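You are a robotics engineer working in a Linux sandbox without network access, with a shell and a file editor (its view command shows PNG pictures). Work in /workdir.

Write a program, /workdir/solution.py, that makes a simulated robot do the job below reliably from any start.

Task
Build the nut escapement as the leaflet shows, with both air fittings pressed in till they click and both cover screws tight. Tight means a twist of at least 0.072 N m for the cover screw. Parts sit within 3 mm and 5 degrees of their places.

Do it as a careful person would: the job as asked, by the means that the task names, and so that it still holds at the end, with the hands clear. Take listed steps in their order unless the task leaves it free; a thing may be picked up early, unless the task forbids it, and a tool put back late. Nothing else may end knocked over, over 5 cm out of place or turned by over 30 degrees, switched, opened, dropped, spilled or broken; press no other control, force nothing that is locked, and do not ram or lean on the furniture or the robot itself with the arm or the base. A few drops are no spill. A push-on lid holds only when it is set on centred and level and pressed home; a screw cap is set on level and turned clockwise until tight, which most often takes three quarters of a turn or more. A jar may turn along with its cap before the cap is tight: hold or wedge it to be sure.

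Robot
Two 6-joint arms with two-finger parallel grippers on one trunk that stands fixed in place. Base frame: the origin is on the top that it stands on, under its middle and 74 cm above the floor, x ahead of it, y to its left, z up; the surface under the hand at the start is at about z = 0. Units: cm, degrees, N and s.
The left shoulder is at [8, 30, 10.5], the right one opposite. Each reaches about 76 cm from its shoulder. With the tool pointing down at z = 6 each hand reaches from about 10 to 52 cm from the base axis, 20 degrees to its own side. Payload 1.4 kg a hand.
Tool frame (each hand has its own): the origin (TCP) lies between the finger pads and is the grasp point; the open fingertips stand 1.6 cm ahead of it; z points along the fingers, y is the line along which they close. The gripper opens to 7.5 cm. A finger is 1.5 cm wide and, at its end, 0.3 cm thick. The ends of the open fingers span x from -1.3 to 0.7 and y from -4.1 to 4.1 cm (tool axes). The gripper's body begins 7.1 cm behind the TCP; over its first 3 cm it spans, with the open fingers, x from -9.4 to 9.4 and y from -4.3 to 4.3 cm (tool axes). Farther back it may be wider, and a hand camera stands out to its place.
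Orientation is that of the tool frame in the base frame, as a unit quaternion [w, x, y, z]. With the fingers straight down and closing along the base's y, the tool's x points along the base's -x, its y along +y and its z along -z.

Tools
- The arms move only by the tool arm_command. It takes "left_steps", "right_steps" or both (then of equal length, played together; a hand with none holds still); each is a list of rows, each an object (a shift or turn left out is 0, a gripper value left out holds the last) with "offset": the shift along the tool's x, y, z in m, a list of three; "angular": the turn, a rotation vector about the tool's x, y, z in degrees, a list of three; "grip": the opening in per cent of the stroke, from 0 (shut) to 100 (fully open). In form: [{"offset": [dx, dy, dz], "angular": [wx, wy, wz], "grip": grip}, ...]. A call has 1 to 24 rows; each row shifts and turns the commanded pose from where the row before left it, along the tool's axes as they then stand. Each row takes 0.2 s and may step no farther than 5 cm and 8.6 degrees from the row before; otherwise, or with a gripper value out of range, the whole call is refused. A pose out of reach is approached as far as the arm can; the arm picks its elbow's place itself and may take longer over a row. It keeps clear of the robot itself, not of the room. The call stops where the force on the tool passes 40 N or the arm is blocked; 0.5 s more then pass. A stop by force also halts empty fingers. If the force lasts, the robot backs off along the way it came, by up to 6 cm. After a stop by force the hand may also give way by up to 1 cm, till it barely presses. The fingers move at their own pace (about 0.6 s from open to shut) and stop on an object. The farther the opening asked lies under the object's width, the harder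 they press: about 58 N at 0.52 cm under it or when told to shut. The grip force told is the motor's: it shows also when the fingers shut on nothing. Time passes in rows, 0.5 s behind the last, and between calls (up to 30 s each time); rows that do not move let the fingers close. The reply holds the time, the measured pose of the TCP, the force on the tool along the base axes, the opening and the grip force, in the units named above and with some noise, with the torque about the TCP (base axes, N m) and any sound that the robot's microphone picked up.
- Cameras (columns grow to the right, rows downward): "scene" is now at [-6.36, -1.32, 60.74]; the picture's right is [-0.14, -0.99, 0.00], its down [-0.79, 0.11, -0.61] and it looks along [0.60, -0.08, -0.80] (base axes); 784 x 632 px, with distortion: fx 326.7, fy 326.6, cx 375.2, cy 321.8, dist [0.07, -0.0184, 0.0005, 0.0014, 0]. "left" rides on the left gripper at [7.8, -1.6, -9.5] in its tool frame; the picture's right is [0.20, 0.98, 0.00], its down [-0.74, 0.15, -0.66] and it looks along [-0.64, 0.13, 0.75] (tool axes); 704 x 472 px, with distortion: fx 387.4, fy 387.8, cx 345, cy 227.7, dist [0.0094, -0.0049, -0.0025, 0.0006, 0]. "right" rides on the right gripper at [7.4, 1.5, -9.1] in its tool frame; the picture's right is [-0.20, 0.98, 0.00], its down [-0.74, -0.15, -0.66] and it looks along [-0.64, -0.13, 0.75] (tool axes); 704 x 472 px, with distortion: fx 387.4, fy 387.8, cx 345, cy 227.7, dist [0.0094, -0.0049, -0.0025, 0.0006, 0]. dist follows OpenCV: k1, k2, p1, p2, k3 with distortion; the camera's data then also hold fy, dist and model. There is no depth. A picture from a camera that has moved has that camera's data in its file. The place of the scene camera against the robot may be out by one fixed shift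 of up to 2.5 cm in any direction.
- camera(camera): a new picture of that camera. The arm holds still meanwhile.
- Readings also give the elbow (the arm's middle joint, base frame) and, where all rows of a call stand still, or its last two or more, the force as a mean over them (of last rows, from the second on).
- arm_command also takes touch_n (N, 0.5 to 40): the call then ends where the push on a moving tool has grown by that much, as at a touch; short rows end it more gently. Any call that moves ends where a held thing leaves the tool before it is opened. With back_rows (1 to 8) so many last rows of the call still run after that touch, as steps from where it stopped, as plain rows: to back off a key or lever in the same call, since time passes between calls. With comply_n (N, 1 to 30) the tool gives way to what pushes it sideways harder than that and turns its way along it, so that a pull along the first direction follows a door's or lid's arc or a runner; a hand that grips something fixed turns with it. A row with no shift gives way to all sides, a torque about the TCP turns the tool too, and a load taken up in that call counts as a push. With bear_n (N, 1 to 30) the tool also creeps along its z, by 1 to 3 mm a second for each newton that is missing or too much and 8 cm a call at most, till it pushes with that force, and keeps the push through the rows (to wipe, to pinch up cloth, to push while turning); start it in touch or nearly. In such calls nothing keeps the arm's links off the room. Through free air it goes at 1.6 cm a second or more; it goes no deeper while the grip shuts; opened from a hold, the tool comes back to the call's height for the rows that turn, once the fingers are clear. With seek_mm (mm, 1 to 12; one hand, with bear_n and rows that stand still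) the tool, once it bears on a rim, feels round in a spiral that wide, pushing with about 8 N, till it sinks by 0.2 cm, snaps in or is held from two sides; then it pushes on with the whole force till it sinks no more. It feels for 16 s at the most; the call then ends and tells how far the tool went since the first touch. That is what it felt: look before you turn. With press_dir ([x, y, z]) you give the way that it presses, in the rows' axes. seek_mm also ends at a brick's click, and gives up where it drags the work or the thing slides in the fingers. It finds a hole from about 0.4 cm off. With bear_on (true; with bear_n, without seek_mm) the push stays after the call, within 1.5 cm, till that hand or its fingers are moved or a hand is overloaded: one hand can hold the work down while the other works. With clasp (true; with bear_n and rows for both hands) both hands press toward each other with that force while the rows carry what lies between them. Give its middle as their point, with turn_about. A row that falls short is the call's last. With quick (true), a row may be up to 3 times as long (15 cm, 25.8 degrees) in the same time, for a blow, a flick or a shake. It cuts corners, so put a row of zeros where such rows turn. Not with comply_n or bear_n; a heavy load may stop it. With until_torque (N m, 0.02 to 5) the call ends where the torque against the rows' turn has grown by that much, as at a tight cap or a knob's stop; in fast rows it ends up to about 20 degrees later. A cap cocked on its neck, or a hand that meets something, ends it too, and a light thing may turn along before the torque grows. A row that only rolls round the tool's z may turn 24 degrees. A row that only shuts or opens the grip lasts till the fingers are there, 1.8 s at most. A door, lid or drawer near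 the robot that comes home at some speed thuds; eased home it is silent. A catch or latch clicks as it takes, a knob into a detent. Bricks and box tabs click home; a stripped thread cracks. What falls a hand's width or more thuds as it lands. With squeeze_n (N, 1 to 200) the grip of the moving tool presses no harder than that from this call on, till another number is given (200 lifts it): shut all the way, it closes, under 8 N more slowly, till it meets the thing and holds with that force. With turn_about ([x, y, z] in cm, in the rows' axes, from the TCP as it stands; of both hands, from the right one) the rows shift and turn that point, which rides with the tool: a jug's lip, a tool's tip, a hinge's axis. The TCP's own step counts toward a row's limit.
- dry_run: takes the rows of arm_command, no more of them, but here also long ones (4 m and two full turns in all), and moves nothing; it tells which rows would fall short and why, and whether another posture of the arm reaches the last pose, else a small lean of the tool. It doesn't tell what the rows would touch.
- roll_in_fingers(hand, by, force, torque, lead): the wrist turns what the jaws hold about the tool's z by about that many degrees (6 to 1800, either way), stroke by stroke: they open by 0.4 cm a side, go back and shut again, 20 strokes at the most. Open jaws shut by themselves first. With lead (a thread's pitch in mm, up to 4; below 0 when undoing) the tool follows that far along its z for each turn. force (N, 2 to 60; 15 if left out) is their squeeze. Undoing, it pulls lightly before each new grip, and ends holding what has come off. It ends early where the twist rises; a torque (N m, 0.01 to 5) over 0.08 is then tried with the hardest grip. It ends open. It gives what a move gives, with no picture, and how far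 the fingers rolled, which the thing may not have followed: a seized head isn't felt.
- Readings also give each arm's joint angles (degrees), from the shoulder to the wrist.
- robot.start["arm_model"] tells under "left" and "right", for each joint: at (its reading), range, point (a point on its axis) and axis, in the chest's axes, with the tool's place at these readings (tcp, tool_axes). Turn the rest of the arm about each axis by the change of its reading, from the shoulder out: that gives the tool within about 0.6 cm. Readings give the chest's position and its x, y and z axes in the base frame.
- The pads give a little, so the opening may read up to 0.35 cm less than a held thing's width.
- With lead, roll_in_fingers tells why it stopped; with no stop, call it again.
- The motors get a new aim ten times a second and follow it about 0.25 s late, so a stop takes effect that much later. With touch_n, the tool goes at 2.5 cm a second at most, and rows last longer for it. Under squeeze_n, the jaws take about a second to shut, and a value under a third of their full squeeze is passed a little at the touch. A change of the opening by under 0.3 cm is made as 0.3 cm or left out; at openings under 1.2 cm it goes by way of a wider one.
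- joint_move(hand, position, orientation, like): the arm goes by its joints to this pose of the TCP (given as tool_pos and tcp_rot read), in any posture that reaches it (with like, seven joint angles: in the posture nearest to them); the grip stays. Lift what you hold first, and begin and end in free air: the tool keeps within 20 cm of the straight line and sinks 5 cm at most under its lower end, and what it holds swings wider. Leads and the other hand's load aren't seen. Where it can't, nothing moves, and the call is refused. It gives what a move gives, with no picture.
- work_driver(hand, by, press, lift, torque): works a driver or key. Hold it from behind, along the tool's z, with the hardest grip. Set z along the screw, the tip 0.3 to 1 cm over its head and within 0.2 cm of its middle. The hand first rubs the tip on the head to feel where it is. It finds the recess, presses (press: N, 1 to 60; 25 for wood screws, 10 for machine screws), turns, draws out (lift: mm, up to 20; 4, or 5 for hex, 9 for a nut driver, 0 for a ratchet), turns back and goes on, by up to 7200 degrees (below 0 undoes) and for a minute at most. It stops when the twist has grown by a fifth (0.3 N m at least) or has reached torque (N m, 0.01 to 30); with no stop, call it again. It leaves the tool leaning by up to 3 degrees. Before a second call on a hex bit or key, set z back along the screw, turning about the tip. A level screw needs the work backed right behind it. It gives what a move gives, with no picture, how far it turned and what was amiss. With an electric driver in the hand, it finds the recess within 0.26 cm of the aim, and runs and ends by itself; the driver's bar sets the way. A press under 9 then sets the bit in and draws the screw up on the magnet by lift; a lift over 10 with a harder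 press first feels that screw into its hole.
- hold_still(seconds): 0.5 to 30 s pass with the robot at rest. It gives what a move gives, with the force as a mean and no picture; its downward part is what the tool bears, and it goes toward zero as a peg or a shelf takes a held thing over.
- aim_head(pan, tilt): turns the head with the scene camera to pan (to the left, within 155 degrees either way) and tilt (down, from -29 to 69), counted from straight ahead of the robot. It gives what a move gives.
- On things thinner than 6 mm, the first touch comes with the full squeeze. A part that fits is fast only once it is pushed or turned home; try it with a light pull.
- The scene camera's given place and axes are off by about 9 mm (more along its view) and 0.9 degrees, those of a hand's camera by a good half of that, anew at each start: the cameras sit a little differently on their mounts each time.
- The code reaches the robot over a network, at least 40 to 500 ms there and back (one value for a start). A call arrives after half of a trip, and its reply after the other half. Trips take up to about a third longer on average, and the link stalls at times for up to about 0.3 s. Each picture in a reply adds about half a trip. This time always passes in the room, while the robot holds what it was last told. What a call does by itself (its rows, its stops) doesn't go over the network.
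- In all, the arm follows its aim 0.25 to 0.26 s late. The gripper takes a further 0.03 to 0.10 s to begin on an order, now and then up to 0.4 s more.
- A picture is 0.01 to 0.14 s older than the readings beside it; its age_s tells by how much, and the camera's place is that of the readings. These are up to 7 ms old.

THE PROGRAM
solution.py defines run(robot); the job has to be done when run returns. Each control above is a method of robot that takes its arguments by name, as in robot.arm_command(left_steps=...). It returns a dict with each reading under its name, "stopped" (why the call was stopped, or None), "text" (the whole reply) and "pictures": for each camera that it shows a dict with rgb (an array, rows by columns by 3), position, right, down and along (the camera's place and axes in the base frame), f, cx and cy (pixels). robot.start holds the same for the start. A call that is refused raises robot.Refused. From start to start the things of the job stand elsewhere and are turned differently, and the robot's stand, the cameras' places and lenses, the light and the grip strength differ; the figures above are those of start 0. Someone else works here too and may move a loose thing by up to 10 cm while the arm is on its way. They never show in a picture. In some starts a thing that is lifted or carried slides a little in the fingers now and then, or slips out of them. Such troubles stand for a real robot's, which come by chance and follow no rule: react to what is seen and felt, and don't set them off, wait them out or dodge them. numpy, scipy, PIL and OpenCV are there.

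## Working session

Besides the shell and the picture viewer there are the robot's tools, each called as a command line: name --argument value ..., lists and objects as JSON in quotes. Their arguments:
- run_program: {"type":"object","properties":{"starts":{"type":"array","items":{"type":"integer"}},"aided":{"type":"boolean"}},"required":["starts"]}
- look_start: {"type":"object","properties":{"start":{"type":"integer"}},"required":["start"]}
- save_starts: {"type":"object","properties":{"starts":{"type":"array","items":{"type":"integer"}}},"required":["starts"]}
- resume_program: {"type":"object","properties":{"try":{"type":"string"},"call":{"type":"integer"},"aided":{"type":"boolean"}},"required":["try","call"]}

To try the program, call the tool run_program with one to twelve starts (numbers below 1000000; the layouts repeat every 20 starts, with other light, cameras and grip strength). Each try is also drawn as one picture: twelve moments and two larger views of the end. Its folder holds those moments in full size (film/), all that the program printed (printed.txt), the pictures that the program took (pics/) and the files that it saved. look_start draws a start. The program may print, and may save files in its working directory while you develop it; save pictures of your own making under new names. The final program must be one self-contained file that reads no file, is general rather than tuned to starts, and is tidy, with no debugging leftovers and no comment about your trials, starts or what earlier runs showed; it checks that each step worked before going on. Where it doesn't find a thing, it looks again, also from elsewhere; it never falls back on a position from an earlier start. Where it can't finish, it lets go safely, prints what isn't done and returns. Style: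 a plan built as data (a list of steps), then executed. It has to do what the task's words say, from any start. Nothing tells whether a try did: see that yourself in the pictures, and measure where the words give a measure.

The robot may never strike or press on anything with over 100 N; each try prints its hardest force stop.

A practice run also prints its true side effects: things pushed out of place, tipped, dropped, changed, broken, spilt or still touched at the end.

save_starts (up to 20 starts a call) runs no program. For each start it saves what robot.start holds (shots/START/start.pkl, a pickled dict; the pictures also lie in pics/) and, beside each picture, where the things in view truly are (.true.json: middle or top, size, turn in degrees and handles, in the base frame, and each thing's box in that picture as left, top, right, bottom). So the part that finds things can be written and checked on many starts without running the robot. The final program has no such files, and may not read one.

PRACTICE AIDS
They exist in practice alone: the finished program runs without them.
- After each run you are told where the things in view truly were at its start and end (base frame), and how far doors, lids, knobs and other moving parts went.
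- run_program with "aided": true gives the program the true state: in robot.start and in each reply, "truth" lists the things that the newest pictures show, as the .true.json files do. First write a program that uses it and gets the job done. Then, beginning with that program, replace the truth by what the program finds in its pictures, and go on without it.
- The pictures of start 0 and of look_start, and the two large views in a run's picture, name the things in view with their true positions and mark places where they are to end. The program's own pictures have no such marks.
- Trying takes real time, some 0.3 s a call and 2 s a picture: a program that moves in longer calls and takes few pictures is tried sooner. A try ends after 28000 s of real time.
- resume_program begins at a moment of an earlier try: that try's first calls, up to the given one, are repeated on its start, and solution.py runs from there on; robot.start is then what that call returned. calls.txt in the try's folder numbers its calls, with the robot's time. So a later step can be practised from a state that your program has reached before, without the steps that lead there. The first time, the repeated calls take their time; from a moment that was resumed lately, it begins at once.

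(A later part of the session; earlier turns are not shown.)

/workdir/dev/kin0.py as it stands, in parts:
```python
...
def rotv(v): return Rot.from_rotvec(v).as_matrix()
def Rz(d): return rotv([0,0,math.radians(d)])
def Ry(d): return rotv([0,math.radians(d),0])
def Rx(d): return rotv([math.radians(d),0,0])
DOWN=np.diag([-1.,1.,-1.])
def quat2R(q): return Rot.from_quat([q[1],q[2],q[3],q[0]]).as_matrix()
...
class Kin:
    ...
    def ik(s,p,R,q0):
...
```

```bash
cd /workdir && ls -R runs/003_start0 | head -70; head -c 3500 runs/003_start0/printed.txt; cat runs/003_start0/calls.txt | head
```

```text
runs/003_start0:
calls.txt
film
film.png
log.pkl
pics
printed.txt
solution.py

runs/003_start0/film:
00_0s.png
01_0s.png
02_6s.png
03_6s.png
04_6s.png
05_12s.png
06_12s.png
07_17s.png
08_17s.png
09_17s.png
10_20s.png
11_20s.png

runs/003_start0/pics:
000_left.json
000_left.png
000_right.json
000_right.png
000_scene.json
000_scene.png
002_right.json
002_right.png
006_right.json
006_right.png
009_right.json
009_right.png
011_right.json
011_right.png
014_right.json
014_right.png
017_right.json
017_right.png
019_right.json
019_right.png
022_right.json
022_right.png
025_right.json
025_right.png
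027_right.json
027_right.png
['Refused', 'start']
go right [ 36. -25.  16.] err [-0.29 -0.19 -0.1 ] [0.42 2.03 1.21] None [] t 1.2 real 1.1 [2.6, -1.0, 3.0]
time: 1.2
left_tool_pos: [39.67, 29.43, 10.73]
left_tcp_rot: [-0.003, -0.001, 1.0, -0.005]
left_wrist_force: [0.0, 0.1, 0.5]
left_moment: [0.04, 0.0, -0.02]
left_opening: 7.51
left_gripper_force: 0.1
left_joint angles: [0.6, 24.6, 0.0, 78.6, 77.1, 89.4, 0.7]
left_elbow: [19.0, 29.92, 34.51]
right_tool_pos: [35.71, -25.19, 15.9]
right_tcp_rot: [0.113, -0.01, 0.994, 0.005]
right_wrist_force: [2.6, -1.0, 3.0]
right_moment: [0.0, 0.04, 0.05]
right_opening: 7.51
right_gripper_force: 0.0
right_joint angles: [8.7, 4.3, 0.0, 91.5, 71.2, 91.2, 7.4]
right_elbow: [9.91, -29.39, 36.81]
right joints allow a turn about the tool's z of: [110.0, -130.0]
chest position: [-0.0, 0.01, 10.5]
chest axes: [[1.0, 0.0, 0.0], [0.0, 1.0, 0.0], [0.0, 0.0, 1.0]]
head pan, tilt: [-7.8, 52.7]
{'stopped': None, 'time': 1.2, 'left_tool_pos': [39.67, 29.43, 10.73], 'left_tcp_rot': [-0.003, -0.001, 1.0, -0.005], 'left_wrist_force': [0.0, 0.1, 0.5], 'left_moment': [0.04, 0.0, -0.02], 'left_opening': 7.51, 'left_gripper_force': 0.1, 'left_joint angles': [0.6, 24.6, 0.0, 78.6, 77.1, 89.4, 0.7], 'left_elbow': [19.0, 29.92, 34.51], 'right_tool_pos': [35.71, -25.19, 15.9], 'right_tcp_rot': [0.113, -0.01, 0.994, 0.005], 'right_wrist_force': [2.6, -1.0, 3.0], 'right_moment': [0.0, 0.04, 0.05], 'right_opening': 7.51, 'right_gripper_force': 0.0, 'right_joint angles': [8.7, 4.3, 0.0, 91.5, 71.2, 91.2, 7.4], 'right_elbow': [9.91, -29.39, 36.81], "right joints allow a turn about the tool's z of": [110.0, -130.0], 'chest position': [-0.0, 0.01, 10.5], 'chest axes': [[1.0, 0.0, 0.0], [0.0, 1.0, 0.0], [0.0, 0.0, 1.0]], 'head pan, tilt': [-7.8, 52.7], 'truth': [{'name':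 'brass wear plate', 'centre': [17.9, 16.2, 1.6], 'size': [12.0, 4.8, 0.8], 'yaw': -98.0, 'tilt': 0, 'foot_top_z': [1.2, 2.0]}, {'name': 'track rail', 'centre': [24.3, 15.3, 1.7], 'size': [12.0, 1.5, 1.0], 'yaw': -98.0, 'tilt': 0, 'foot_top_z': [1.2, 2.2]}, {'name': 'track rail', 'centre': [28.9, 14.7, 1.7], 'size': [12.0, 1.5, 1.0], 'yaw': -98.0, 'tilt': 0, 'foot_top_z': [1.2, 2.2]}, {'name': 'amber cover', 'centre': [42.0, 30.3, 0.9], 'size': [12.0, 4.8, 1.8], 'yaw': -54.0, 'tilt': 0, 'foot_top_z': [0.0, 1.8]}, {'name': 'white shuttle', 'centre': [19.1, 2.0, 1.4], 'size': [2.4, 6.6, 2.8], 'yaw': 161.0, 'tilt': 0, 'foot_top_z': [0.0, 2.8]}, {'name': 'red guide', 'centre': [23.4, -27.8, 0.9], 'size': [2.0, 6.0, 1.8], 'yaw': 132.0, 'tilt': 0, 'foot_top_z': [0.0, 1.8]}, {'name': 'orange sensor', 'centre': [44.5, -17.3, 2.6], 'size': [1.9, 1.9, 5.1], 'yaw': -162.0, 'tilt': 0, 'foot_top_z': [0.0, 5.1]}, {'name': 'air fitting', 'centre': [21.3, -20.1, 0.6], 'size': [1.3, 1.3, 2.7], 'yaw': 36.0, 'tilt': 88, 'foot_top_z': [-0.1, 1.3]}, {'name': 'air fitting', 'centre': [53.6, -32.5, 0.6], 'size': [1.3, 1.3, 2.7], 'yaw': -136.0, 'tilt': 88, 'foot_top_z': [-0.1, 1.3]}, {'name': 'cover screw', 'centre': [45.5, -25.2, 2.4], 'size': [0.9, 0.9, 3.9], 'yaw': -88.0, 'tilt': 0, 'foot_top_z': [0.4, 4.3]}, {'name': 'cover screw', 'centre': [45.6, -29.6, 2.4], 'size': [0.9, 0.9, 3.9], 'yaw': -88.0, 'tilt': 0, 'foot_top_z': [0.4, 4.3]}, {'name': 'cover rest', 'centre': [38.3, 21.3, 0.6], 'size': [7.0, 6.0, 1.2], 'yaw': -100.0, 'tilt': 0, 'foot_top_z': [0.0, 1.2]}, {'name': 'fitting stand', 'centre': [38.0, -31.5, 1.2], 'size': [14.0, 4.0, 2.4], 'yaw': -90.0, 'tilt': 0, 'foot_top_z': [0.0, 2.4]}, {'name': 'screw hold1 1.2 s arm_command
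2 1.2 s camera
3 2.2 s arm_command
4 2.9 s arm_command
5 4.9 s arm_command
6 4.9 s camera
7 6.3 s arm_command
8 6.4 s camera
9 7.4 s arm_command
10 7.4 s camera
```

```bash
cd /workdir && python3 -c "
import cv2, numpy as np
ims=[cv2.rotate(cv2.imread(f'runs/003_start0/pics/{i:03d}_right.png'),cv2.ROTATE_180) for i in (6,9,11,14,17,19,22,25,27)]
cv2.imwrite('tmp/a.png',np.vstack([np.hstack(ims[i:i+3]) for i in (0,3,6)]))
"
```

```text
(no output)
```

View /workdir/tmp/a.png

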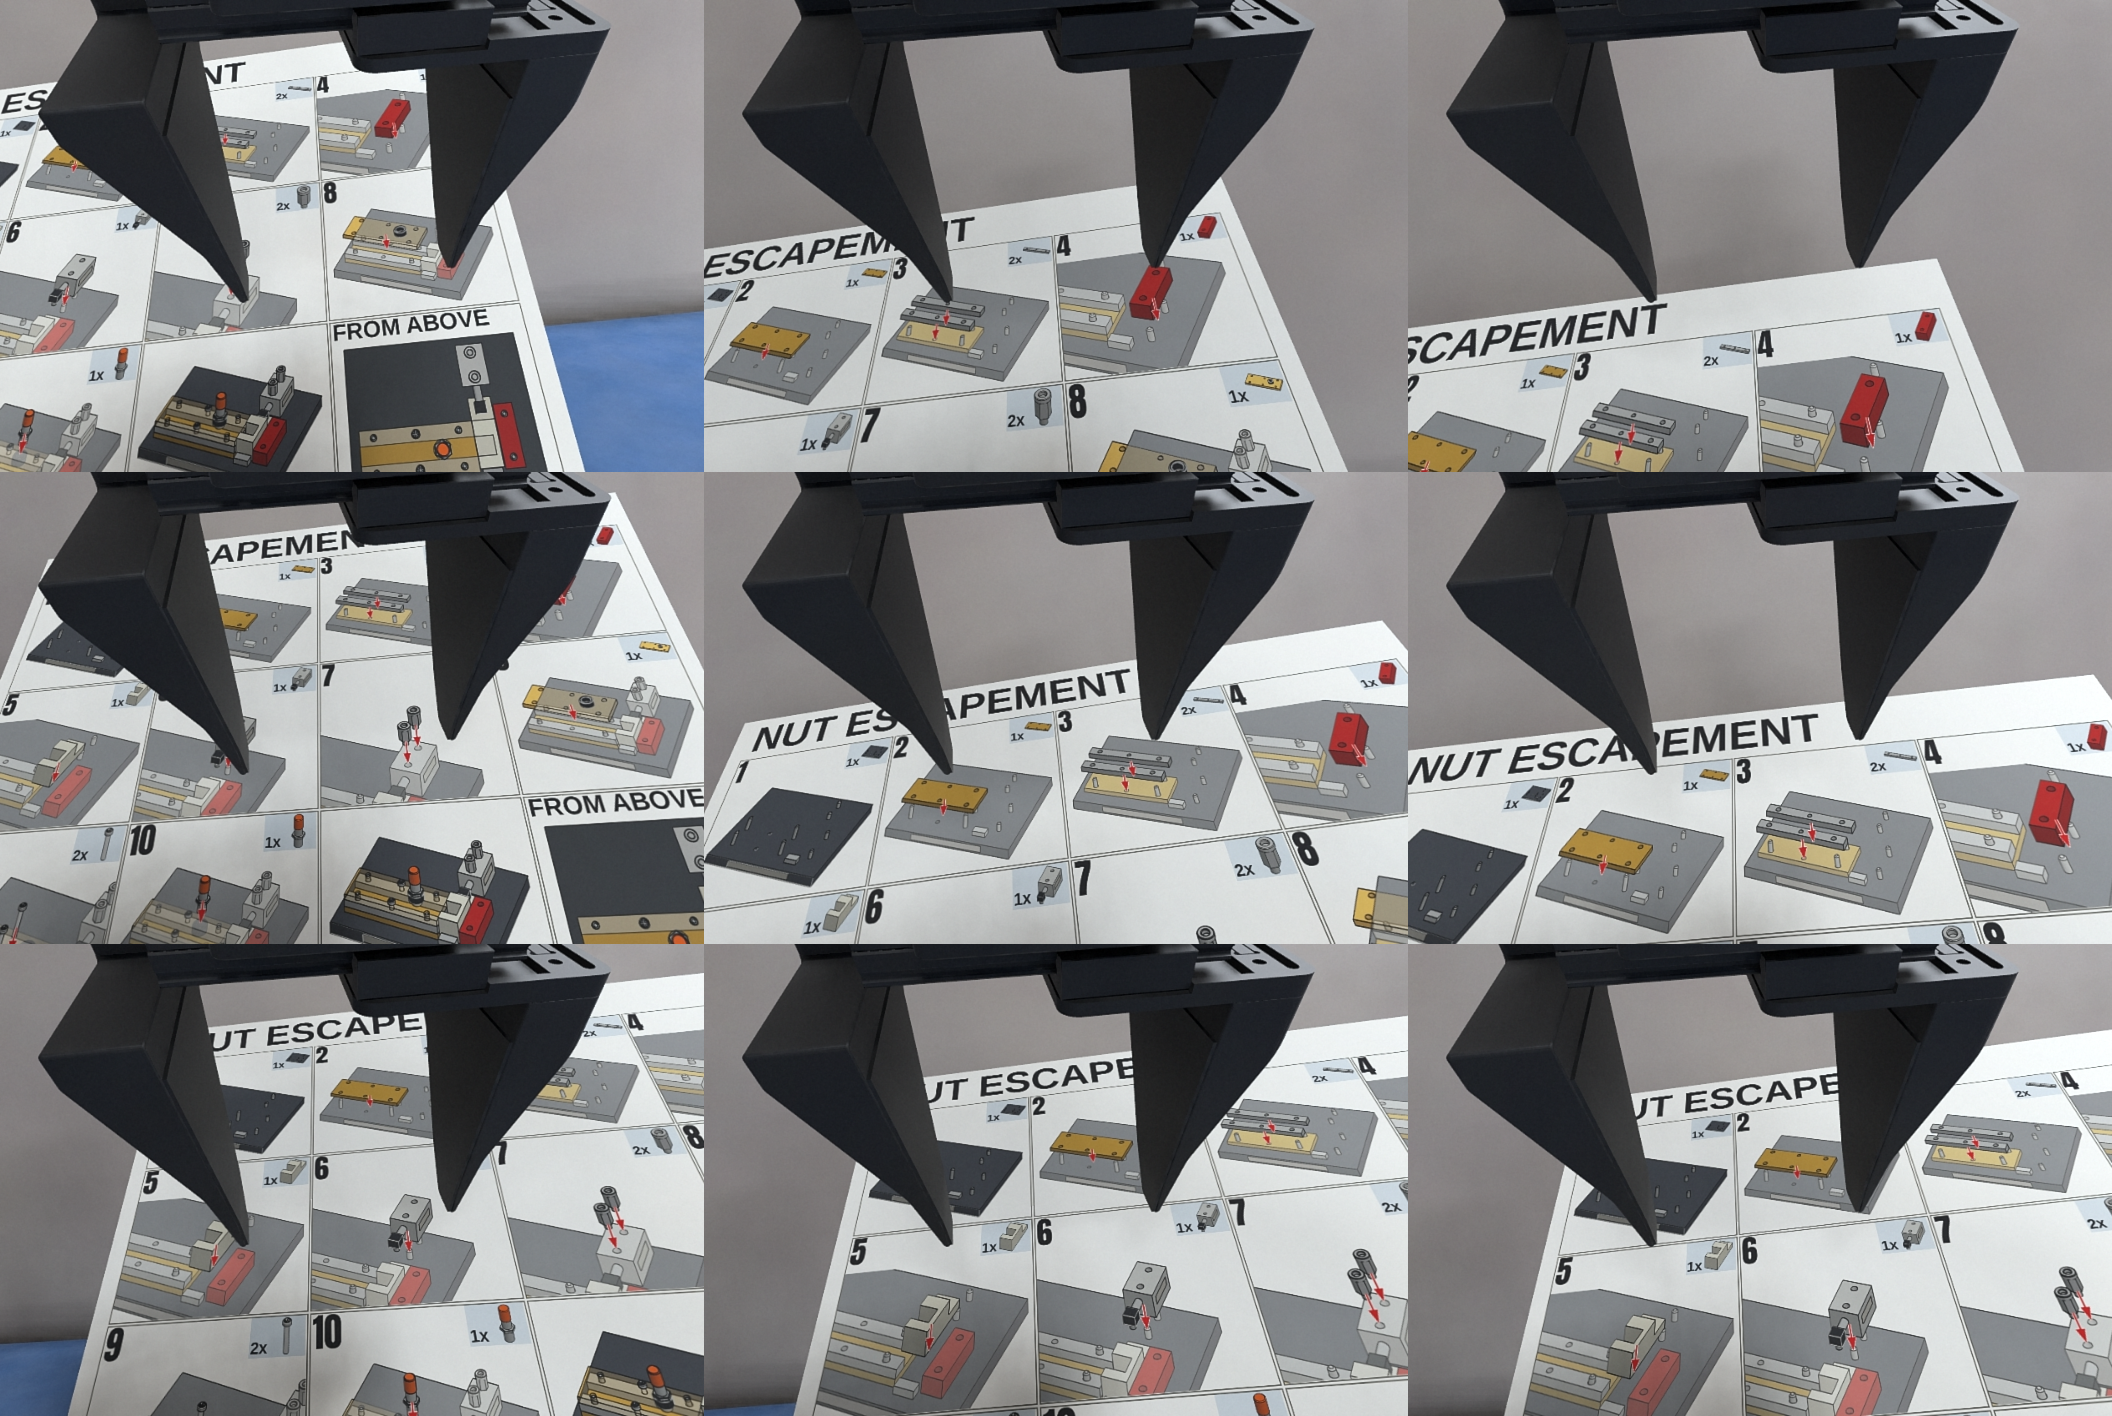

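```bash
cd /workdir/dev && cat > mv0.py <<'EOF'
def pose(r,side): return np.array(r[side+'_tool_pos']),quat2R(r[side+'_tcp_rot'])
def joints(r,side): return np.array(r[side+'_joint angles'])[J]
def rows_to(p0,R0,p1,R1,step=3.0,ang=7.0,grip=None):
    rv=Rot.from_matrix(R0.T@R1).as_rotvec()
    n=max(1,math.ceil(np.linalg.norm(p1-p0)/step),math.ceil(math.degrees(np.linalg.norm(rv))/ang))
    rows=[];R=R0
    for i in range(n):
        row={'offset':[float(v) for v in R.T@(p1-p0)/n/100],'angular':[float(v) for v in np.degrees(rv)/n]}
        if grip is not None: row['grip']=grip
        rows.append(row);R=R@rotv(rv/n)
    return rows
class Bot:
    def __init__(s,robot):
        s.robot=robot;s.r=robot.start;s.log=[]
        s.kin={h:Kin(robot.start,h) for h in('left','right')}
        s.cmd={h:pose(s.r,h) for h in s.kin}
        s.cam={}
        for h in s.kin:
            c=robot.start['pictures'][h];p,R=pose(s.r,h)
            s.cam[h]=(R.T@(c['position']-p),R.T@np.array([c['right'],c['down'],c['along']]).T)
    def ok(s,side,p,R):
        k=s.kin[side];q0=k.at.copy();q0[0]=math.degrees(math.atan2(p[1]-k.pt[0][1],p[0]-6))*k.ax[0][2]
        q,e=k.ik(np.array(p,float),R,q0)
        return e<0.02 and (np.minimum(q-k.rng[:,0],k.rng[:,1]-q)>1.5).all() and q[2]>30
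    def go(s,side,p,R,grip=None,step=3.0,**kw):
        p=np.array(p,float)
        if not s.ok(side,p,R):
            print('unreachable',p);return None
        p0,R0=s.cmd[side]
        rows=rows_to(p0,R0,p,R,grip=grip,step=step)
        for i in range(0,len(rows),24):
            t=time.time()
            s.r=s.robot.arm_command(**{side+'_steps':rows[i:i+24]},**kw)
        s.cmd[side]=(p,R)
        s.show(side,'go')
        return s.r
    def show(s,side,tag):
        p,R=s.cmd[side];p1,R1=pose(s.r,side)
        print(tag,side,p.round(2),'err',(p1-p).round(2),np.degrees(Rot.from_matrix(R1@R.T).as_rotvec()).round(2),s.r['stopped'],'t',s.r['time'],s.r[side+'_wrist_force'],joints(s.r,side),s.r[side+'_opening'])
    def still(s,side,n=1,**kw):
        s.r=s.robot.arm_command(**{side+'_steps':[{}]*n},**kw);s.show(side,'still')
    def snap(s,cam,tag=''):
        s.r=r=s.robot.camera(camera=cam)
        print('snap',len(s.log),tag)
        s.log.append((tag,cam,r));return r
    def view(s,side,P,R,d,tag,v=-0.25,u=0):
        c,Rc=s.cam[side]
        p=np.array(P)-R@(c+Rc@np.array([u,v,1.])*d)
        if s.go(side,p,R): 
            s.still(side);s.snap(side,tag)
    def save(s,name='log.pkl'):
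        pickle.dump(s.log,open(name,'wb'))
EOF
cat > p2.py <<'EOF'
def run(robot):
    b=Bot(robot)
    def az(side,P): return math.degrees(math.atan2(P[1]-(30 if side=='left' else -30),P[0]-6))
    b.go('right',[36,-25,14],Ry(-15)@DOWN)
    for y in (-20,-10,0,9):
        b.go('right',[53,y,9],Rz(10)@Ry(-52)@DOWN);b.still('right');b.snap('right','leaf')
    b.go('right',[40,-10,13],Rz(20)@Ry(-25)@DOWN)
    for name,P,d in (('base',[32.8,-7.8,1.5],21),('baseR',[31,-12,1.5],14),('baseL',[30,-4,1.5],14),('shuttle',[19.1,2,1.4],13.5),('red',[23.4,-27.8,.9],13),('fit',[21.3,-20.1,.6],12),('cyl',[26.1,-44,1.4],13.5),('stand',[38,-31.5,2.4],15),('screw',[45.6,-27.4,3.5],13.5),('sensor',[44.5,-17.3,2.6],15.5)):
        a=az('right',P)
        for roll,tilt,side in ((0,0,0),(0,-22,0),(45,0,0),(90,0,0),(90,0,22),(45,0,0),(-45,0,0),(-90,0,0),(-90,0,-22),(-45,0,0)):
            R=Rz(a)@Ry(tilt)@Rx(-side)@Rz(roll)@DOWN
            c,Rc=b.cam['right']
            p=np.array(P)-R@(c+Rc@np.array([0,-.2,1.])*d)
            p[2]=max(p[2],{'sensor':8.5,'screw':7.5,'baseR':7.5,'baseL':7.5}.get(name,6))
            if name in('stand','sensor','screw'):p[2]=max(p[2],8.5 if name!='stand' else 7.5)
            if b.go('right',p,R):
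                b.still('right');b.snap('right',name)
        p,R=b.cmd['right'];b.go('right',[min(p[0],40),p[1],10],Rz(a)@Ry(-10)@DOWN)
    for name,P,d in (('plate',[17.9,16.2,2],14),('rail',[26.6,15,2.2],14),('cover',[42,30.3,.6],13)):
        a=az('left',P)
        for roll,tilt,side in ((0,0,0),(0,-22,0),(45,0,0),(90,0,0),(90,0,22),(45,0,0),(-45,0,0),(-90,0,0),(-90,0,-22),(-45,0,0)):
            R=Rz(a)@Ry(tilt)@Rx(-side)@Rz(roll)@DOWN
            c,Rc=b.cam['left']
            p=np.array(P)-R@(c+Rc@np.array([0,-.2,1.])*d)
            p[2]=max(p[2],6)
            if b.go('left',p,R):
                b.still('left');b.snap('left',name)
    b.save()
EOF
cat kin0.py mv0.py p2.py > ../solution.py
```

```text
(no output)
```

run_program --starts '[0]'

```text
start 0: the program ran to its end; ended at 398 s after 414 calls; force stops 0; side effects: none; picture: runs/004_start0/film.png
truly, at the start (base frame, cm): brass wear plate middle [17.9, 16.2, 1.6], turned -98.0 degrees; track rail middle [24.3, 15.3, 1.7], turned -98.0 degrees; track rail middle [28.9, 14.7, 1.7], turned -98.0 degrees; amber cover middle [42.0, 30.3, 0.9], turned -54.0 degrees; white shuttle middle [19.1, 2.0, 1.4], turned 161.0 degrees; red guide middle [23.4, -27.8, 0.9], turned 132.0 degrees; orange sensor middle [44.5, -17.3, 2.6], turned -162.0 degrees; air fitting middle [21.3, -20.1, 0.6], turned 36.0 degrees; air fitting middle [53.6, -32.5, 0.6], turned -136.0 degrees; cover screw middle [45.5, -25.2, 2.4], turned -88.0 degrees; cover screw middle [45.6, -29.6, 2.4], turned -88.0 degrees; fitting stand middle [38.0, -31.5, 1.2], turned -90.0 degrees; screw holder middle [45.6, -27.4, 1.3], turned -88.0 degrees; cover rest middle [38.3, 21.3, 0.6], turned -100.0 degrees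; plate rest middle [22.4, 15.6, 0.6], turned -98.0 degrees; escapement base middle [32.8, -7.8, 2.2], turned -90.0 degrees
truly, at the end (base frame, cm): brass wear plate middle [17.9, 16.2, 1.6], turned -98.0 degrees; track rail middle [24.3, 15.3, 1.7], turned -98.0 degrees; track rail middle [28.9, 14.7, 1.7], turned -98.0 degrees; amber cover middle [42.0, 30.3, 0.9], turned -54.0 degrees; white shuttle middle [19.0, 2.1, 1.4], turned 162.0 degrees; red guide middle [23.4, -27.8, 0.9], turned 132.0 degrees; air cylinder middle [26.1, -44.0, 1.4], turned -31.0 degrees; orange sensor middle [46.6, -14.6, 0.9], turned 134.0 degrees; air fitting middle [21.3, -20.1, 0.6], turned 36.0 degrees; air fitting middle [53.6, -32.5, 0.6], turned -136.0 degrees; cover screw middle [45.5, -25.2, 2.4], turned -85.0 degrees; cover screw middle [45.6, -29.6, 2.4], turned -88.0 degrees; cover rest middle [38.3, 21.3, 0.6], turned -100.0 degrees; screw holder middle [45.6, -27.4, 1.3], turned -88.0 degrees; escapement base middle [32.8, -7.8, 2.2], turned -90.0 degrees; fitting stand middle [38.0, -31.5, 1.2], turned -90.0 degrees
e t 374.8 [5.9, 0.0, 1.1] [  2.   17.7 101.2  45.3  95.7   1. ] 7.51
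snap 125 cover
go left [42.71 31.46  6.  ] err [ 0.34 -0.26 -0.55] [ 6.35  3.53 -2.57] None t 377.1 [-6.4, -0.6, -1.3] [-3.2 33.7 76.8 72.5 96.6 39.9] 7.51
still left [42.71 31.46  6.  ] err [-0.05 -0.38 -0.45] [ 6.21  4.47 -0.83] None t 377.8 [-6.5, -0.6, -2.1] [-3.3 33.8 76.7 73.7 96.5 41.6] 7.51
snap 126 cover
go left [41.69 31.62  6.  ] err [-0.12 -0.47 -1.04] [ 5.74  6.44 -3.15] None t 379.9 [4.6, 1.3, 0.4] [-5.8 26.6 88.4 70.7 96.5 81.9] 7.51
still left [41.69 31.62  6.  ] err [ 0.14 -0.49 -1.09] [ 5.89  6.1  -1.37] None t 380.6 [5.3, 0.7, 0.7] [-5.8 26.5 88.5 70.3 96.5 83.6] 7.51
snap 127 cover
go left [41.68 32.27  6.  ] err [-0.06  0.05 -0.67] [8.24 5.25 0.41] None t 382.1 [-5.2, -2.1, -1.5] [-16.   29.1  88.2  71.3  78.1  74.9] 7.51
still left [41.68 32.27  6.  ] err [-0.01 -0.32 -0.45] [6.69 4.75 0.01] None t 382.9 [-5.0, -1.9, -0.5] [-16.1  29.1  88.1  71.3  76.5  74.3] 7.51
snap 128 cover
go left [42.71 31.46  6.  ] err [-0.09 -0.48 -0.38] [4.56 5.14 2.  ] None t 385.1 [-3.8, 0.0, -0.9] [-4.1 34.1 76.3 74.5 94.8 43.6] 7.51
still left [42.71 31.46  6.  ] err [-0.18 -0.22 -0.41] [5.39 5.24 0.77] None t 385.9 [-5.5, 0.2, -0.9] [-4.  34.1 76.3 74.6 95.7 42.5] 7.51
snap 129 cover
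go left [43.16 29.59  6.  ] err [ 0.24 -0.14 -0.84] [6.28 4.74 2.6 ] None t 389.1 [3.0, -0.3, 0.9] [  7.1  37.5  73.2  75.   95.5 -34.5] 7.51
still left [43.16 29.59  6.  ] err [ 0.29 -0.08 -0.92] [6.11 4.94 0.6 ] None t 389.9 [4.2, -0.5, 0.6] [  7.1  37.5  73.4  74.8  95.4 -36.4] 7.51
snap 130 cover
go left [42.31 28.98  6.  ] err [ 0.08 -0.05 -1.39] [6.71 6.11 2.36] None t 391.9 [5.6, -0.2, 0.4] [ 10.8  30.5  85.6  71.2  95.3 -76. ] 7.51
still left [42.31 28.98  6.  ] err [ 0.25 -0.04 -1.42] [6.62 6.19 0.66] None t 392.7 [6.3, -0.3, 1.1] [ 10.8  30.5  85.7  71.1  95.3 -77.7] 7.51
snap 131 cover
go left [42.32 28.33  6.  ] err [-0.12 -0.62 -1.2 ] [ 3.25  5.44 -0.74] None t 394.1 [-5.6, 2.7, -0.9] [ 19.7  35.3  84.5  74.2 112.  -69. ] 7.51
still left [42.32 28.33  6.  ] err [-0.03 -0.35 -0.79] [ 4.83  4.79 -0.38] None t 394.9 [-4.7, 2.6, -1.7] [ 19.7  35.4  84.1  74.7 113.5 -68.2] 7.51
snap 132 cover
go left [43.16 29.59  6.  ] err [-0.54  0.1  -1.37] [ 7.41  6.89 -2.32] None t 397.1 [-3.0, 1.6, -1.7] [  7.7  37.3  75.4  75.   96.5 -38.6] 7.51
still left [43.16 29.59  6.  ] err [-0.56 -0.2  -1.46] [ 6.49  6.76 -1.04] None t 397.9 [-3.9, 0.5, -1.0] [  7.7  37.3  75.4  74.8  95.6 -37.6] 7.51
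snap 133 cover
```

```bash
cd /workdir && grep -v '^snap' runs/004_start0/printed.txt | head -64 | cut -c1-190; grep '^snap' runs/004_start0/printed.txt | awk '{printf "%s:%s ",$2,$3}'
```

```text
go right [ 36. -25.  14.] err [-0.48 -0.2  -0.16] [0.4  2.6  1.32] None t 1.2 [2.7, -1.0, 2.4] [ 8.8  4.  96.6 67.1 91.3  7.5] 7.51
go right [ 53. -20.   9.] err [-0.55 -0.59  0.25] [ 0.12  1.96 -1.44] None t 3.2 [0.8, 0.1, 1.3] [ 12.1  13.  109.7   7.3  92.4   2.6] 7.51
still right [ 53. -20.   9.] err [ 0.31 -0.39  0.94] [ 0.46 -0.73 -1.13] None t 3.9 [0.4, -0.4, 1.5] [ 12.1  13.  109.8   4.4  92.4   2.2] 7.51
go right [ 53. -10.   9.] err [-0.2  -0.07  0.53] [ 0.47 -1.09  1.55] None t 5.3 [-5.2, -1.0, -1.0] [ 26.   19.1 102.9   5.7 101.4   9. ] 7.51
still right [ 53. -10.   9.] err [-0.33 -0.17  0.3 ] [ 0.07 -0.71  0.73] None t 6.1 [-4.5, -2.8, -0.2] [ 26.2  19.3 102.8   6.3 102.3   9.6] 7.51
go right [53.  0.  9.] err [-0.02  0.1   0.85] [ 0.93 -1.15  1.38] None t 7.6 [-5.1, -3.8, -1.4] [ 37.3  30.8  84.8  13.9 110.   16.6] 7.51
still right [53.  0.  9.] err [-0.21 -0.11  0.6 ] [ 0.31 -0.54  0.72] None t 8.3 [-5.2, -5.2, -0.7] [ 37.4  30.9  84.6  14.9 110.8  17.1] 7.51
go right [53.  9.  9.] err [-0.05  0.51  1.14] [ 1.68 -1.5   1.48] None t 9.8 [-5.7, -6.0, -1.1] [ 45.5  46.5  57.9  26.7 116.   22.7] 7.51
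still right [53.  9.  9.] err [-0.44  0.16  0.73] [ 0.56 -0.51  0.97] None t 10.5 [-5.6, -7.1, -2.4] [ 45.7  46.7  57.6  28.6 116.7  23.2] 7.51
go right [ 40. -10.  13.] err [0.76 0.49 0.  ] [ 0.56 -1.63 -1.54] None t 12.8 [4.5, 3.2, 2.0] [31.7 14.1 88.8 51.  95.9 11.9] 7.51
go right [30.1  -9.23 10.99] err [ 0.27 -0.23  0.2 ] [ 0.44 -1.55 -1.57] None t 14.3 [-5.2, -3.3, -3.0] [40.2 18.6 85.6 74.3 90.7  2. ] 7.51
still right [30.1  -9.23 10.99] err [-0.04 -0.44  0.35] [-0.09 -0.76 -0.74] None t 15.1 [-3.5, -3.8, -1.6] [40.3 18.6 85.4 75.4 90.6  1.4] 7.51
go right [ 27.53 -11.36   9.18] err [-0.55 -0.67  0.03] [-2.21  2.17 -0.74] None t 16.5 [1.9, 1.3, 2.1] [ 40.9  -6.5 117.9  49.7  91.    1.8] 7.51
still right [ 27.53 -11.36   9.18] err [ 0.13 -0.04  0.14] [-0.7   0.37 -0.73] None t 17.3 [2.5, 2.3, 1.9] [ 40.9  -6.7 118.2  47.2  91.    1.8] 7.51
go right [ 31.91 -10.72  10.99] err [0.01 0.06 0.03] [ 1.76 -0.57 -2.66] None t 19.5 [-2.2, -3.8, -1.5] [ 41.3  17.   88.   73.4  89.1 -40.7] 7.51
still right [ 31.91 -10.72  10.99] err [-0.2  -0.31  0.11] [ 0.75  0.37 -0.96] None t 20.3 [-4.9, -3.2, -2.3] [ 41.3  17.1  87.9  74.7  89.2 -42.3] 7.51
go right [ 34.23 -10.5   10.99] err [-0.18  0.05 -0.39] [-0.34  1.17 -2.61] None t 22.3 [3.8, 3.9, 1.3] [ 42.   16.6  89.7  74.7  89.4 -85. ] 7.51
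still right [ 34.23 -10.5   10.99] err [ 0.02  0.15 -0.39] [-0.18  0.97 -0.56] None t 23.1 [4.1, 3.5, 1.2] [ 41.9  16.5  89.8  74.5  89.4 -87.1] 7.51
go right [31.83 -7.59 11.42] err [-0.31  0.05 -0.41] [1.54 2.3  1.09] None t 24.5 [-2.5, -3.7, -1.6] [ 57.1  20.8  88.8  76.8 108.2 -72.8] 7.51
still right [31.83 -7.59 11.42] err [-0.1  -0.19 -0.11] [0.82 0.78 0.45] None t 25.3 [-2.6, -4.5, -1.0] [ 57.2  20.8  88.8  77.  109.9 -71.7] 7.51
go right [ 31.91 -10.72  10.99] err [ 0.24 -0.21 -0.25] [-1.85  0.33  2.04] None t 27.5 [3.6, 3.7, 1.6] [ 42.2  19.3  86.3  75.9  91.2 -44.4] 7.51
still right [ 31.91 -10.72  10.99] err [ 0.06  0.02 -0.26] [-1.03  0.62  1.07] None t 28.3 [3.5, 4.3, 1.0] [ 42.2  19.2  86.3  75.7  90.4 -43.5] 7.51
go right [29.88 -6.91 10.99] err [ 0.13 -0.05  0.02] [-0.23  0.01  3.19] None t 31.5 [1.8, 3.6, 1.5] [38.9 20.7 83.4 76.1 90.3 41.1] 7.51
still right [29.88 -6.91 10.99] err [0.16 0.07 0.03] [-0.46  0.02  1.01] None t 32.3 [1.6, 2.0, 1.1] [38.9 20.7 83.4 76.2 90.3 43.3] 7.51
go right [31.37 -5.1  10.99] err [-0.09 -0.05 -0.51] [-0.89  0.8   2.97] None t 34.3 [4.3, 3.2, 1.6] [37.5 19.6 86.1 75.5 90.3 85. ] 7.51
still right [31.37 -5.1  10.99] err [ 0.    0.02 -0.52] [-0.89  0.8   0.92] None t 35.1 [3.6, 4.3, 2.2] [37.5 19.5 86.2 75.4 90.3 87. ] 7.51
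go right [33.77 -8.01 11.42] err [ 0.21 -0.43 -0.26] [-2.09 -1.43 -1.22] None t 36.5 [-4.8, -1.8, -2.7] [22.3 23.3 85.  77.5 71.3 73. ] 7.51
still right [33.77 -8.01 11.42] err [-0.14 -0.27  0.05] [-0.68 -0.38 -0.45] None t 37.3 [-5.7, -1.1, -0.8] [22.2 23.3 84.9 78.3 69.8 71.9] 7.51
go right [29.88 -6.91 10.99] err [ 0.02  0.23 -0.25] [ 0.1   2.06 -2.09] None t 39.5 [4.5, 2.5, 1.0] [38.2 21.5 83.3 76.7 88.6 45.7] 7.51
still right [29.88 -6.91 10.99] err [ 0.2   0.07 -0.42] [-0.18  1.16 -1.06] None t 40.4 [4.4, 3.2, 1.7] [38.3 21.4 83.7 76.  89.4 44.6] 7.51
go right [29.88 -6.91 10.  ] err [-0.12 -0.16 -0.27] [-0.73  1.54 -2.92] None t 42.4 [3.7, 2.3, 0.3] [43.3 14.7 93.3 63.6 90.5  6.5] 7.51
go right [ 31.45 -11.81   7.5 ] err [-0.11  0.1   0.07] [ 0.39 -0.84 -0.84] None t 43.4 [-3.6, -2.4, -2.2] [35.8 18.4 94.2 66.4 90.2  0.9] 7.51
still right [ 31.45 -11.81   7.5 ] err [-0.13 -0.1   0.18] [ 0.21 -0.65 -0.48] None t 44.1 [-4.3, -3.6, -2.0] [35.6 18.4 94.  67.  90.2  0.3] 7.51
go right [ 30.42 -12.55   7.5 ] err [-0.68 -0.38 -0.26] [-2.06  2.38 -0.63] None t 45.6 [1.5, 2.4, 1.5] [ 35.9  -2.2 118.5  44.7  90.6   0.7] 7.51
still right [ 30.42 -12.55   7.5 ] err [-0.02  0.08 -0.18] [-0.75  0.6  -0.63] None t 46.3 [2.4, 3.3, 0.8] [ 35.9  -2.3 118.8  42.5  90.6   0.7] 7.51
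go right [ 31.18 -11.55   7.5 ] err [-0.13  0.03  0.09] [ 1.43 -0.44 -2.52] None t 48.6 [-2.7, -3.6, -1.9] [ 40.9  15.6  97.8  65.3  89.2 -37.4] 7.51
still right [ 31.18 -11.55   7.5 ] err [-0.2  -0.25  0.21] [ 0.73  0.02 -1.05] None t 49.3 [-4.5, -2.8, -1.6] [ 40.9  15.7  97.4  66.4  89.5 -38.8] 7.51
go right [ 30.81 -11.55   7.5 ] err [-0.02 -0.07 -0.28] [-0.5   1.29 -2.98] None t 51.4 [4.8, 2.7, 0.9] [ 44.3  11.4 104.   65.7  89.4 -78.5] 7.51
still right [ 30.81 -11.55   7.5 ] err [ 0.07  0.01 -0.32] [-0.3   1.18 -1.19] None t 52.1 [3.9, 3.4, 1.1] [ 44.3  11.4 104.1  65.6  89.4 -80.2] 7.51
go right [ 30.11 -10.58   7.5 ] err [-0.27 -0.03 -0.34] [1.7  2.06 0.73] None t 53.6 [-1.5, -3.6, -1.0] [ 56.2  16.5 103.5  67.3 108.  -69.2] 7.51
still right [ 30.11 -10.58   7.5 ] err [-0.14 -0.35 -0.07] [0.66 0.83 0.12] None t 54.3 [-1.2, -4.5, -0.9] [ 56.3  16.6 103.4  67.8 109.5 -68.2] 7.51
go right [ 31.18 -11.55   7.5 ] err [-0.12 -0.59 -0.05] [-2.    0.41  2.19] None t 56.6 [-0.6, -1.3, -0.8] [ 41.6  17.   96.9  67.6  91.3 -41.4] 7.51
still right [ 31.18 -11.55   7.5 ] err [-0.27 -0.35 -0.1 ] [-1.25  0.59  0.97] None t 57.3 [-1.6, -0.9, -1.0] [ 41.6  17.   96.9  67.3  90.5 -40.1] 7.51
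go right [ 31.45 -12.18   7.5 ] err [-0.05 -0.11 -0.39] [-0.96  0.88  2.82] None t 60.6 [4.6, 3.7, 0.8] [30.3 17.8 96.4 67.  90.5 36.7] 7.51
still right [ 31.45 -12.18   7.5 ] err [-0.    0.02 -0.3 ] [-0.87  0.65  1.1 ] None t 61.4 [3.8, 3.8, 0.6] [30.2 17.6 96.4 67.  90.4 38.3] 7.51
go right [ 31.19 -12.45   7.5 ] err [-0.04 -0.08 -0.23] [-0.81  0.67  2.14] None t 63.5 [3.4, 2.8, 1.0] [ 26.9  10.7 104.9  65.4  90.4  79. ] 7.51
still right [ 31.19 -12.45   7.5 ] err [ 0.01 -0.05 -0.26] [-0.71  0.62  1.01] None t 64.3 [3.9, 1.9, 1.4] [ 26.9  10.7 104.9  65.4  90.4  80.1] 7.51
go right [ 31.89 -13.42   7.5 ] err [ 0.03 -0.41 -0.26] [-2.16 -1.15 -0.7 ] None t 65.7 [-4.5, -0.7, -1.6] [ 14.7  16.3 103.8  67.4  71.8  68.6] 7.51
still right [ 31.89 -13.42   7.5 ] err [-0.22 -0.14  0.04] [-0.68 -0.52 -0.14] None t 66.5 [-4.8, -0.3, -0.9] [ 14.6  16.3 103.7  67.9  70.4  67.7] 7.51
go right [ 31.45 -12.18   7.5 ] err [-0.56 -0.03 -0.36] [ 0.1   2.64 -2.35] None t 68.7 [-1.7, -1.4, -0.9] [29.4 17.4 97.2 67.6 88.6 40.9] 7.51
still right [ 31.45 -12.18   7.5 ] err [-0.41 -0.27 -0.42] [-0.53  2.   -1.08] None t 69.5 [-1.1, -0.5, -1.6] [29.5 17.4 97.2 67.4 89.5 39.9] 7.51
go right [ 31.45 -12.18  10.  ] err [ 0.13 -0.04 -0.17] [-0.55  1.1  -2.87] None t 71.5 [3.6, 1.7, 2.1] [34.6 10.3 98.5 62.4 90.1  1.7] 7.51
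go right [30.4  -3.73  7.5 ] err [ 0.4   0.2  -0.02] [ 1.63 -1.16 -0.77] None t 72.7 [-2.0, -3.8, -1.1] [46.7 28.8 79.5 69.8 89.7  0.2] 7.51
still right [30.4  -3.73  7.5 ] err [-0.04 -0.1   0.18] [ 0.51 -0.03 -0.62] None t 73.5 [-4.3, -4.1, -1.5] [46.9 29.1 78.9 71.6 89.7  0.2] 7.51
go right [29.54 -4.66  7.5 ] err [-0.16 -0.33 -0.21] [-1.77  1.52 -0.53] None t 75.0 [4.1, 4.6, 1.0] [ 47.    7.9 107.9  44.6  90.2   0.2] 7.51
still right [29.54 -4.66  7.5 ] err [ 0.07 -0.02 -0.29] [-0.99  0.86 -0.47] None t 75.8 [3.0, 3.2, 1.1] [ 47.1   7.8 108.3  43.1  90.2   0.3] 7.51
go right [30.09 -3.52  7.5 ] err [-0.06  0.1   0.11] [ 1.7  -0.05 -2.45] None t 78.0 [-3.3, -4.9, -2.0] [ 51.8  25.8  83.6  69.2  89.  -38. ] 7.51
still right [30.09 -3.52  7.5 ] err [-0.15 -0.22  0.19] [ 0.89  0.26 -1.16] None t 78.8 [-2.8, -5.0, -2.0] [ 51.8  25.9  83.5  70.1  89.3 -39.3] 7.51
go right [29.73 -3.6   7.5 ] err [ 0.   -0.17 -0.46] [-0.78  1.17 -2.98] None t 80.8 [3.2, 4.0, 0.7] [ 54.7  21.3  91.6  68.4  89.5 -79.6] 7.51
still right [29.73 -3.6   7.5 ] err [ 0.11 -0.02 -0.44] [-0.71  1.02 -1.23] None t 81.6 [4.2, 4.0, 0.9] [ 54.7  21.2  91.7  68.2  89.5 -81.4] 7.51
go right [28.84 -2.78  7.5 ] err [-0.36  0.13 -0.2 ] [1.29 2.42 1.11] None t 83.0 [-2.1, -6.6, -1.5] [ 65.6  25.7  90.5  70.5 108.3 -71.8] 7.51
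still right [28.84 -2.78  7.5 ] err [-0.1  -0.06  0.14] [0.57 0.89 0.46] None t 83.8 [-1.7, -5.6, -0.9] [ 65.7  25.8  90.2  70.9 109.8 -70.9] 7.51
go right [30.09 -3.52  7.5 ] err [ 0.   -0.63  0.1 ] [-1.78 -0.04  2.17] None t 86.0 [-3.0, -2.8, -1.3] [ 52.4  26.9  82.7  71.8  91.1 -42.1] 7.51
still right [30.09 -3.52  7.5 ] err [-0.21 -0.43  0.06] [-1.14  0.46  0.79] None t 86.8 [-3.4, -3.6, -2.2] [ 52.3  26.9  82.7  71.6  90.3 -40.7] 7.51
0:leaf 1:leaf 2:leaf 3:leaf 4:base 5:base 6:base 7:base 8:base 9:base 10:base 11:base 12:base 13:base 14:baseR 15:baseR 16:baseR 17:baseR 18:baseR 19:baseR 20:baseR 21:baseR 22:baseR 23:baseR 24:baseL 25:baseL 26:baseL 27:baseL 28:baseL 29:baseL 30:baseL 31:baseL 32:baseL 33:baseL 34:shuttle 35:shuttle 36:shuttle 37:shuttle 38:shuttle 39:shuttle 40:shuttle 41:shuttle 42:shuttle 43:shuttle 44:red 45:red 46:red 47:red 48:red 49:red 50:red 51:red 52:red 53:red 54:fit 55:fit 56:fit 57:fit 58:fit 59:fit 60:fit 61:fit 62:fit 63:fit 64:cyl 65:cyl 66:cyl 67:cyl 68:cyl 69:cyl 70:cyl 71:cyl 72:cyl 73:cyl 74:stand 75:stand 76:stand 77:stand 78:stand 79:stand 80:stand 81:stand 82:stand 83:stand 84:screw 85:screw 86:screw 87:screw 88:screw 89:screw 90:screw 91:screw 92:screw 93:screw 94:sensor 95:sensor 96:sensor 97:sensor 98:sensor 99:sensor 100:sensor 101:sensor 102:sensor 103:sensor 104:plate 105:plate 106:plate 107:plate 108:plate 109:plate 110:plate 111:plate 112:plate 113:plate 114:rail 115:rail 116:rail 117:rail 118:rail 119:rail 120:rail 121:rail 122:rail 123:rail 124:cover 125:cover 126:cover 127:cover 128:cover 129:cover 130:cover 131:cover 132:cover 133:cover 
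```

```bash
cd /workdir && cat > dev/mont.py <<'EOF'
import sys,pickle,cv2,numpy as np
def mont(ims,cols,out,sc=1.0):
    ims=[cv2.resize(i,None,fx=sc,fy=sc,interpolation=cv2.INTER_CUBIC if sc>1 else cv2.INTER_AREA) if sc!=1 else i for i in ims]
    h=max(i.shape[0] for i in ims);w=max(i.shape[1] for i in ims)
    ims=[np.pad(i,((0,h-i.shape[0]),(0,w-i.shape[1]),(0,0))) for i in ims]
    while len(ims)%cols: ims.append(np.zeros_like(ims[0]))
    cv2.imwrite(out,np.vstack([np.hstack(ims[i:i+cols]) for i in range(0,len(ims),cols)]))
if __name__=='__main__':
    log=pickle.load(open(sys.argv[1],'rb'))
    idx=[int(v) for v in sys.argv[2].split(',')];cols=int(sys.argv[3]);sc=float(sys.argv[4])
    crop=[int(v) for v in sys.argv[5].split(',')] if len(sys.argv)>5 else None
    ims=[]
    for i in idx:
        tag,cam,r=log[i];im=r['pictures'][cam]['rgb'][:,:,::-1].copy()
        if crop: im=im[crop[1]:crop[3],crop[0]:crop[2]].copy()
        if cam!='scene': im=cv2.rotate(im,cv2.ROTATE_180)
        cv2.putText(im,str(i),(3,14),0,.5,(0,255,255),1);ims.append(im)
    mont(ims,cols,'/workdir/tmp/a.png',sc)
EOF
python3 dev/mont.py runs/004_start0/log.pkl 0,1,2,3 2 1.3
```

```text
(no output)
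```

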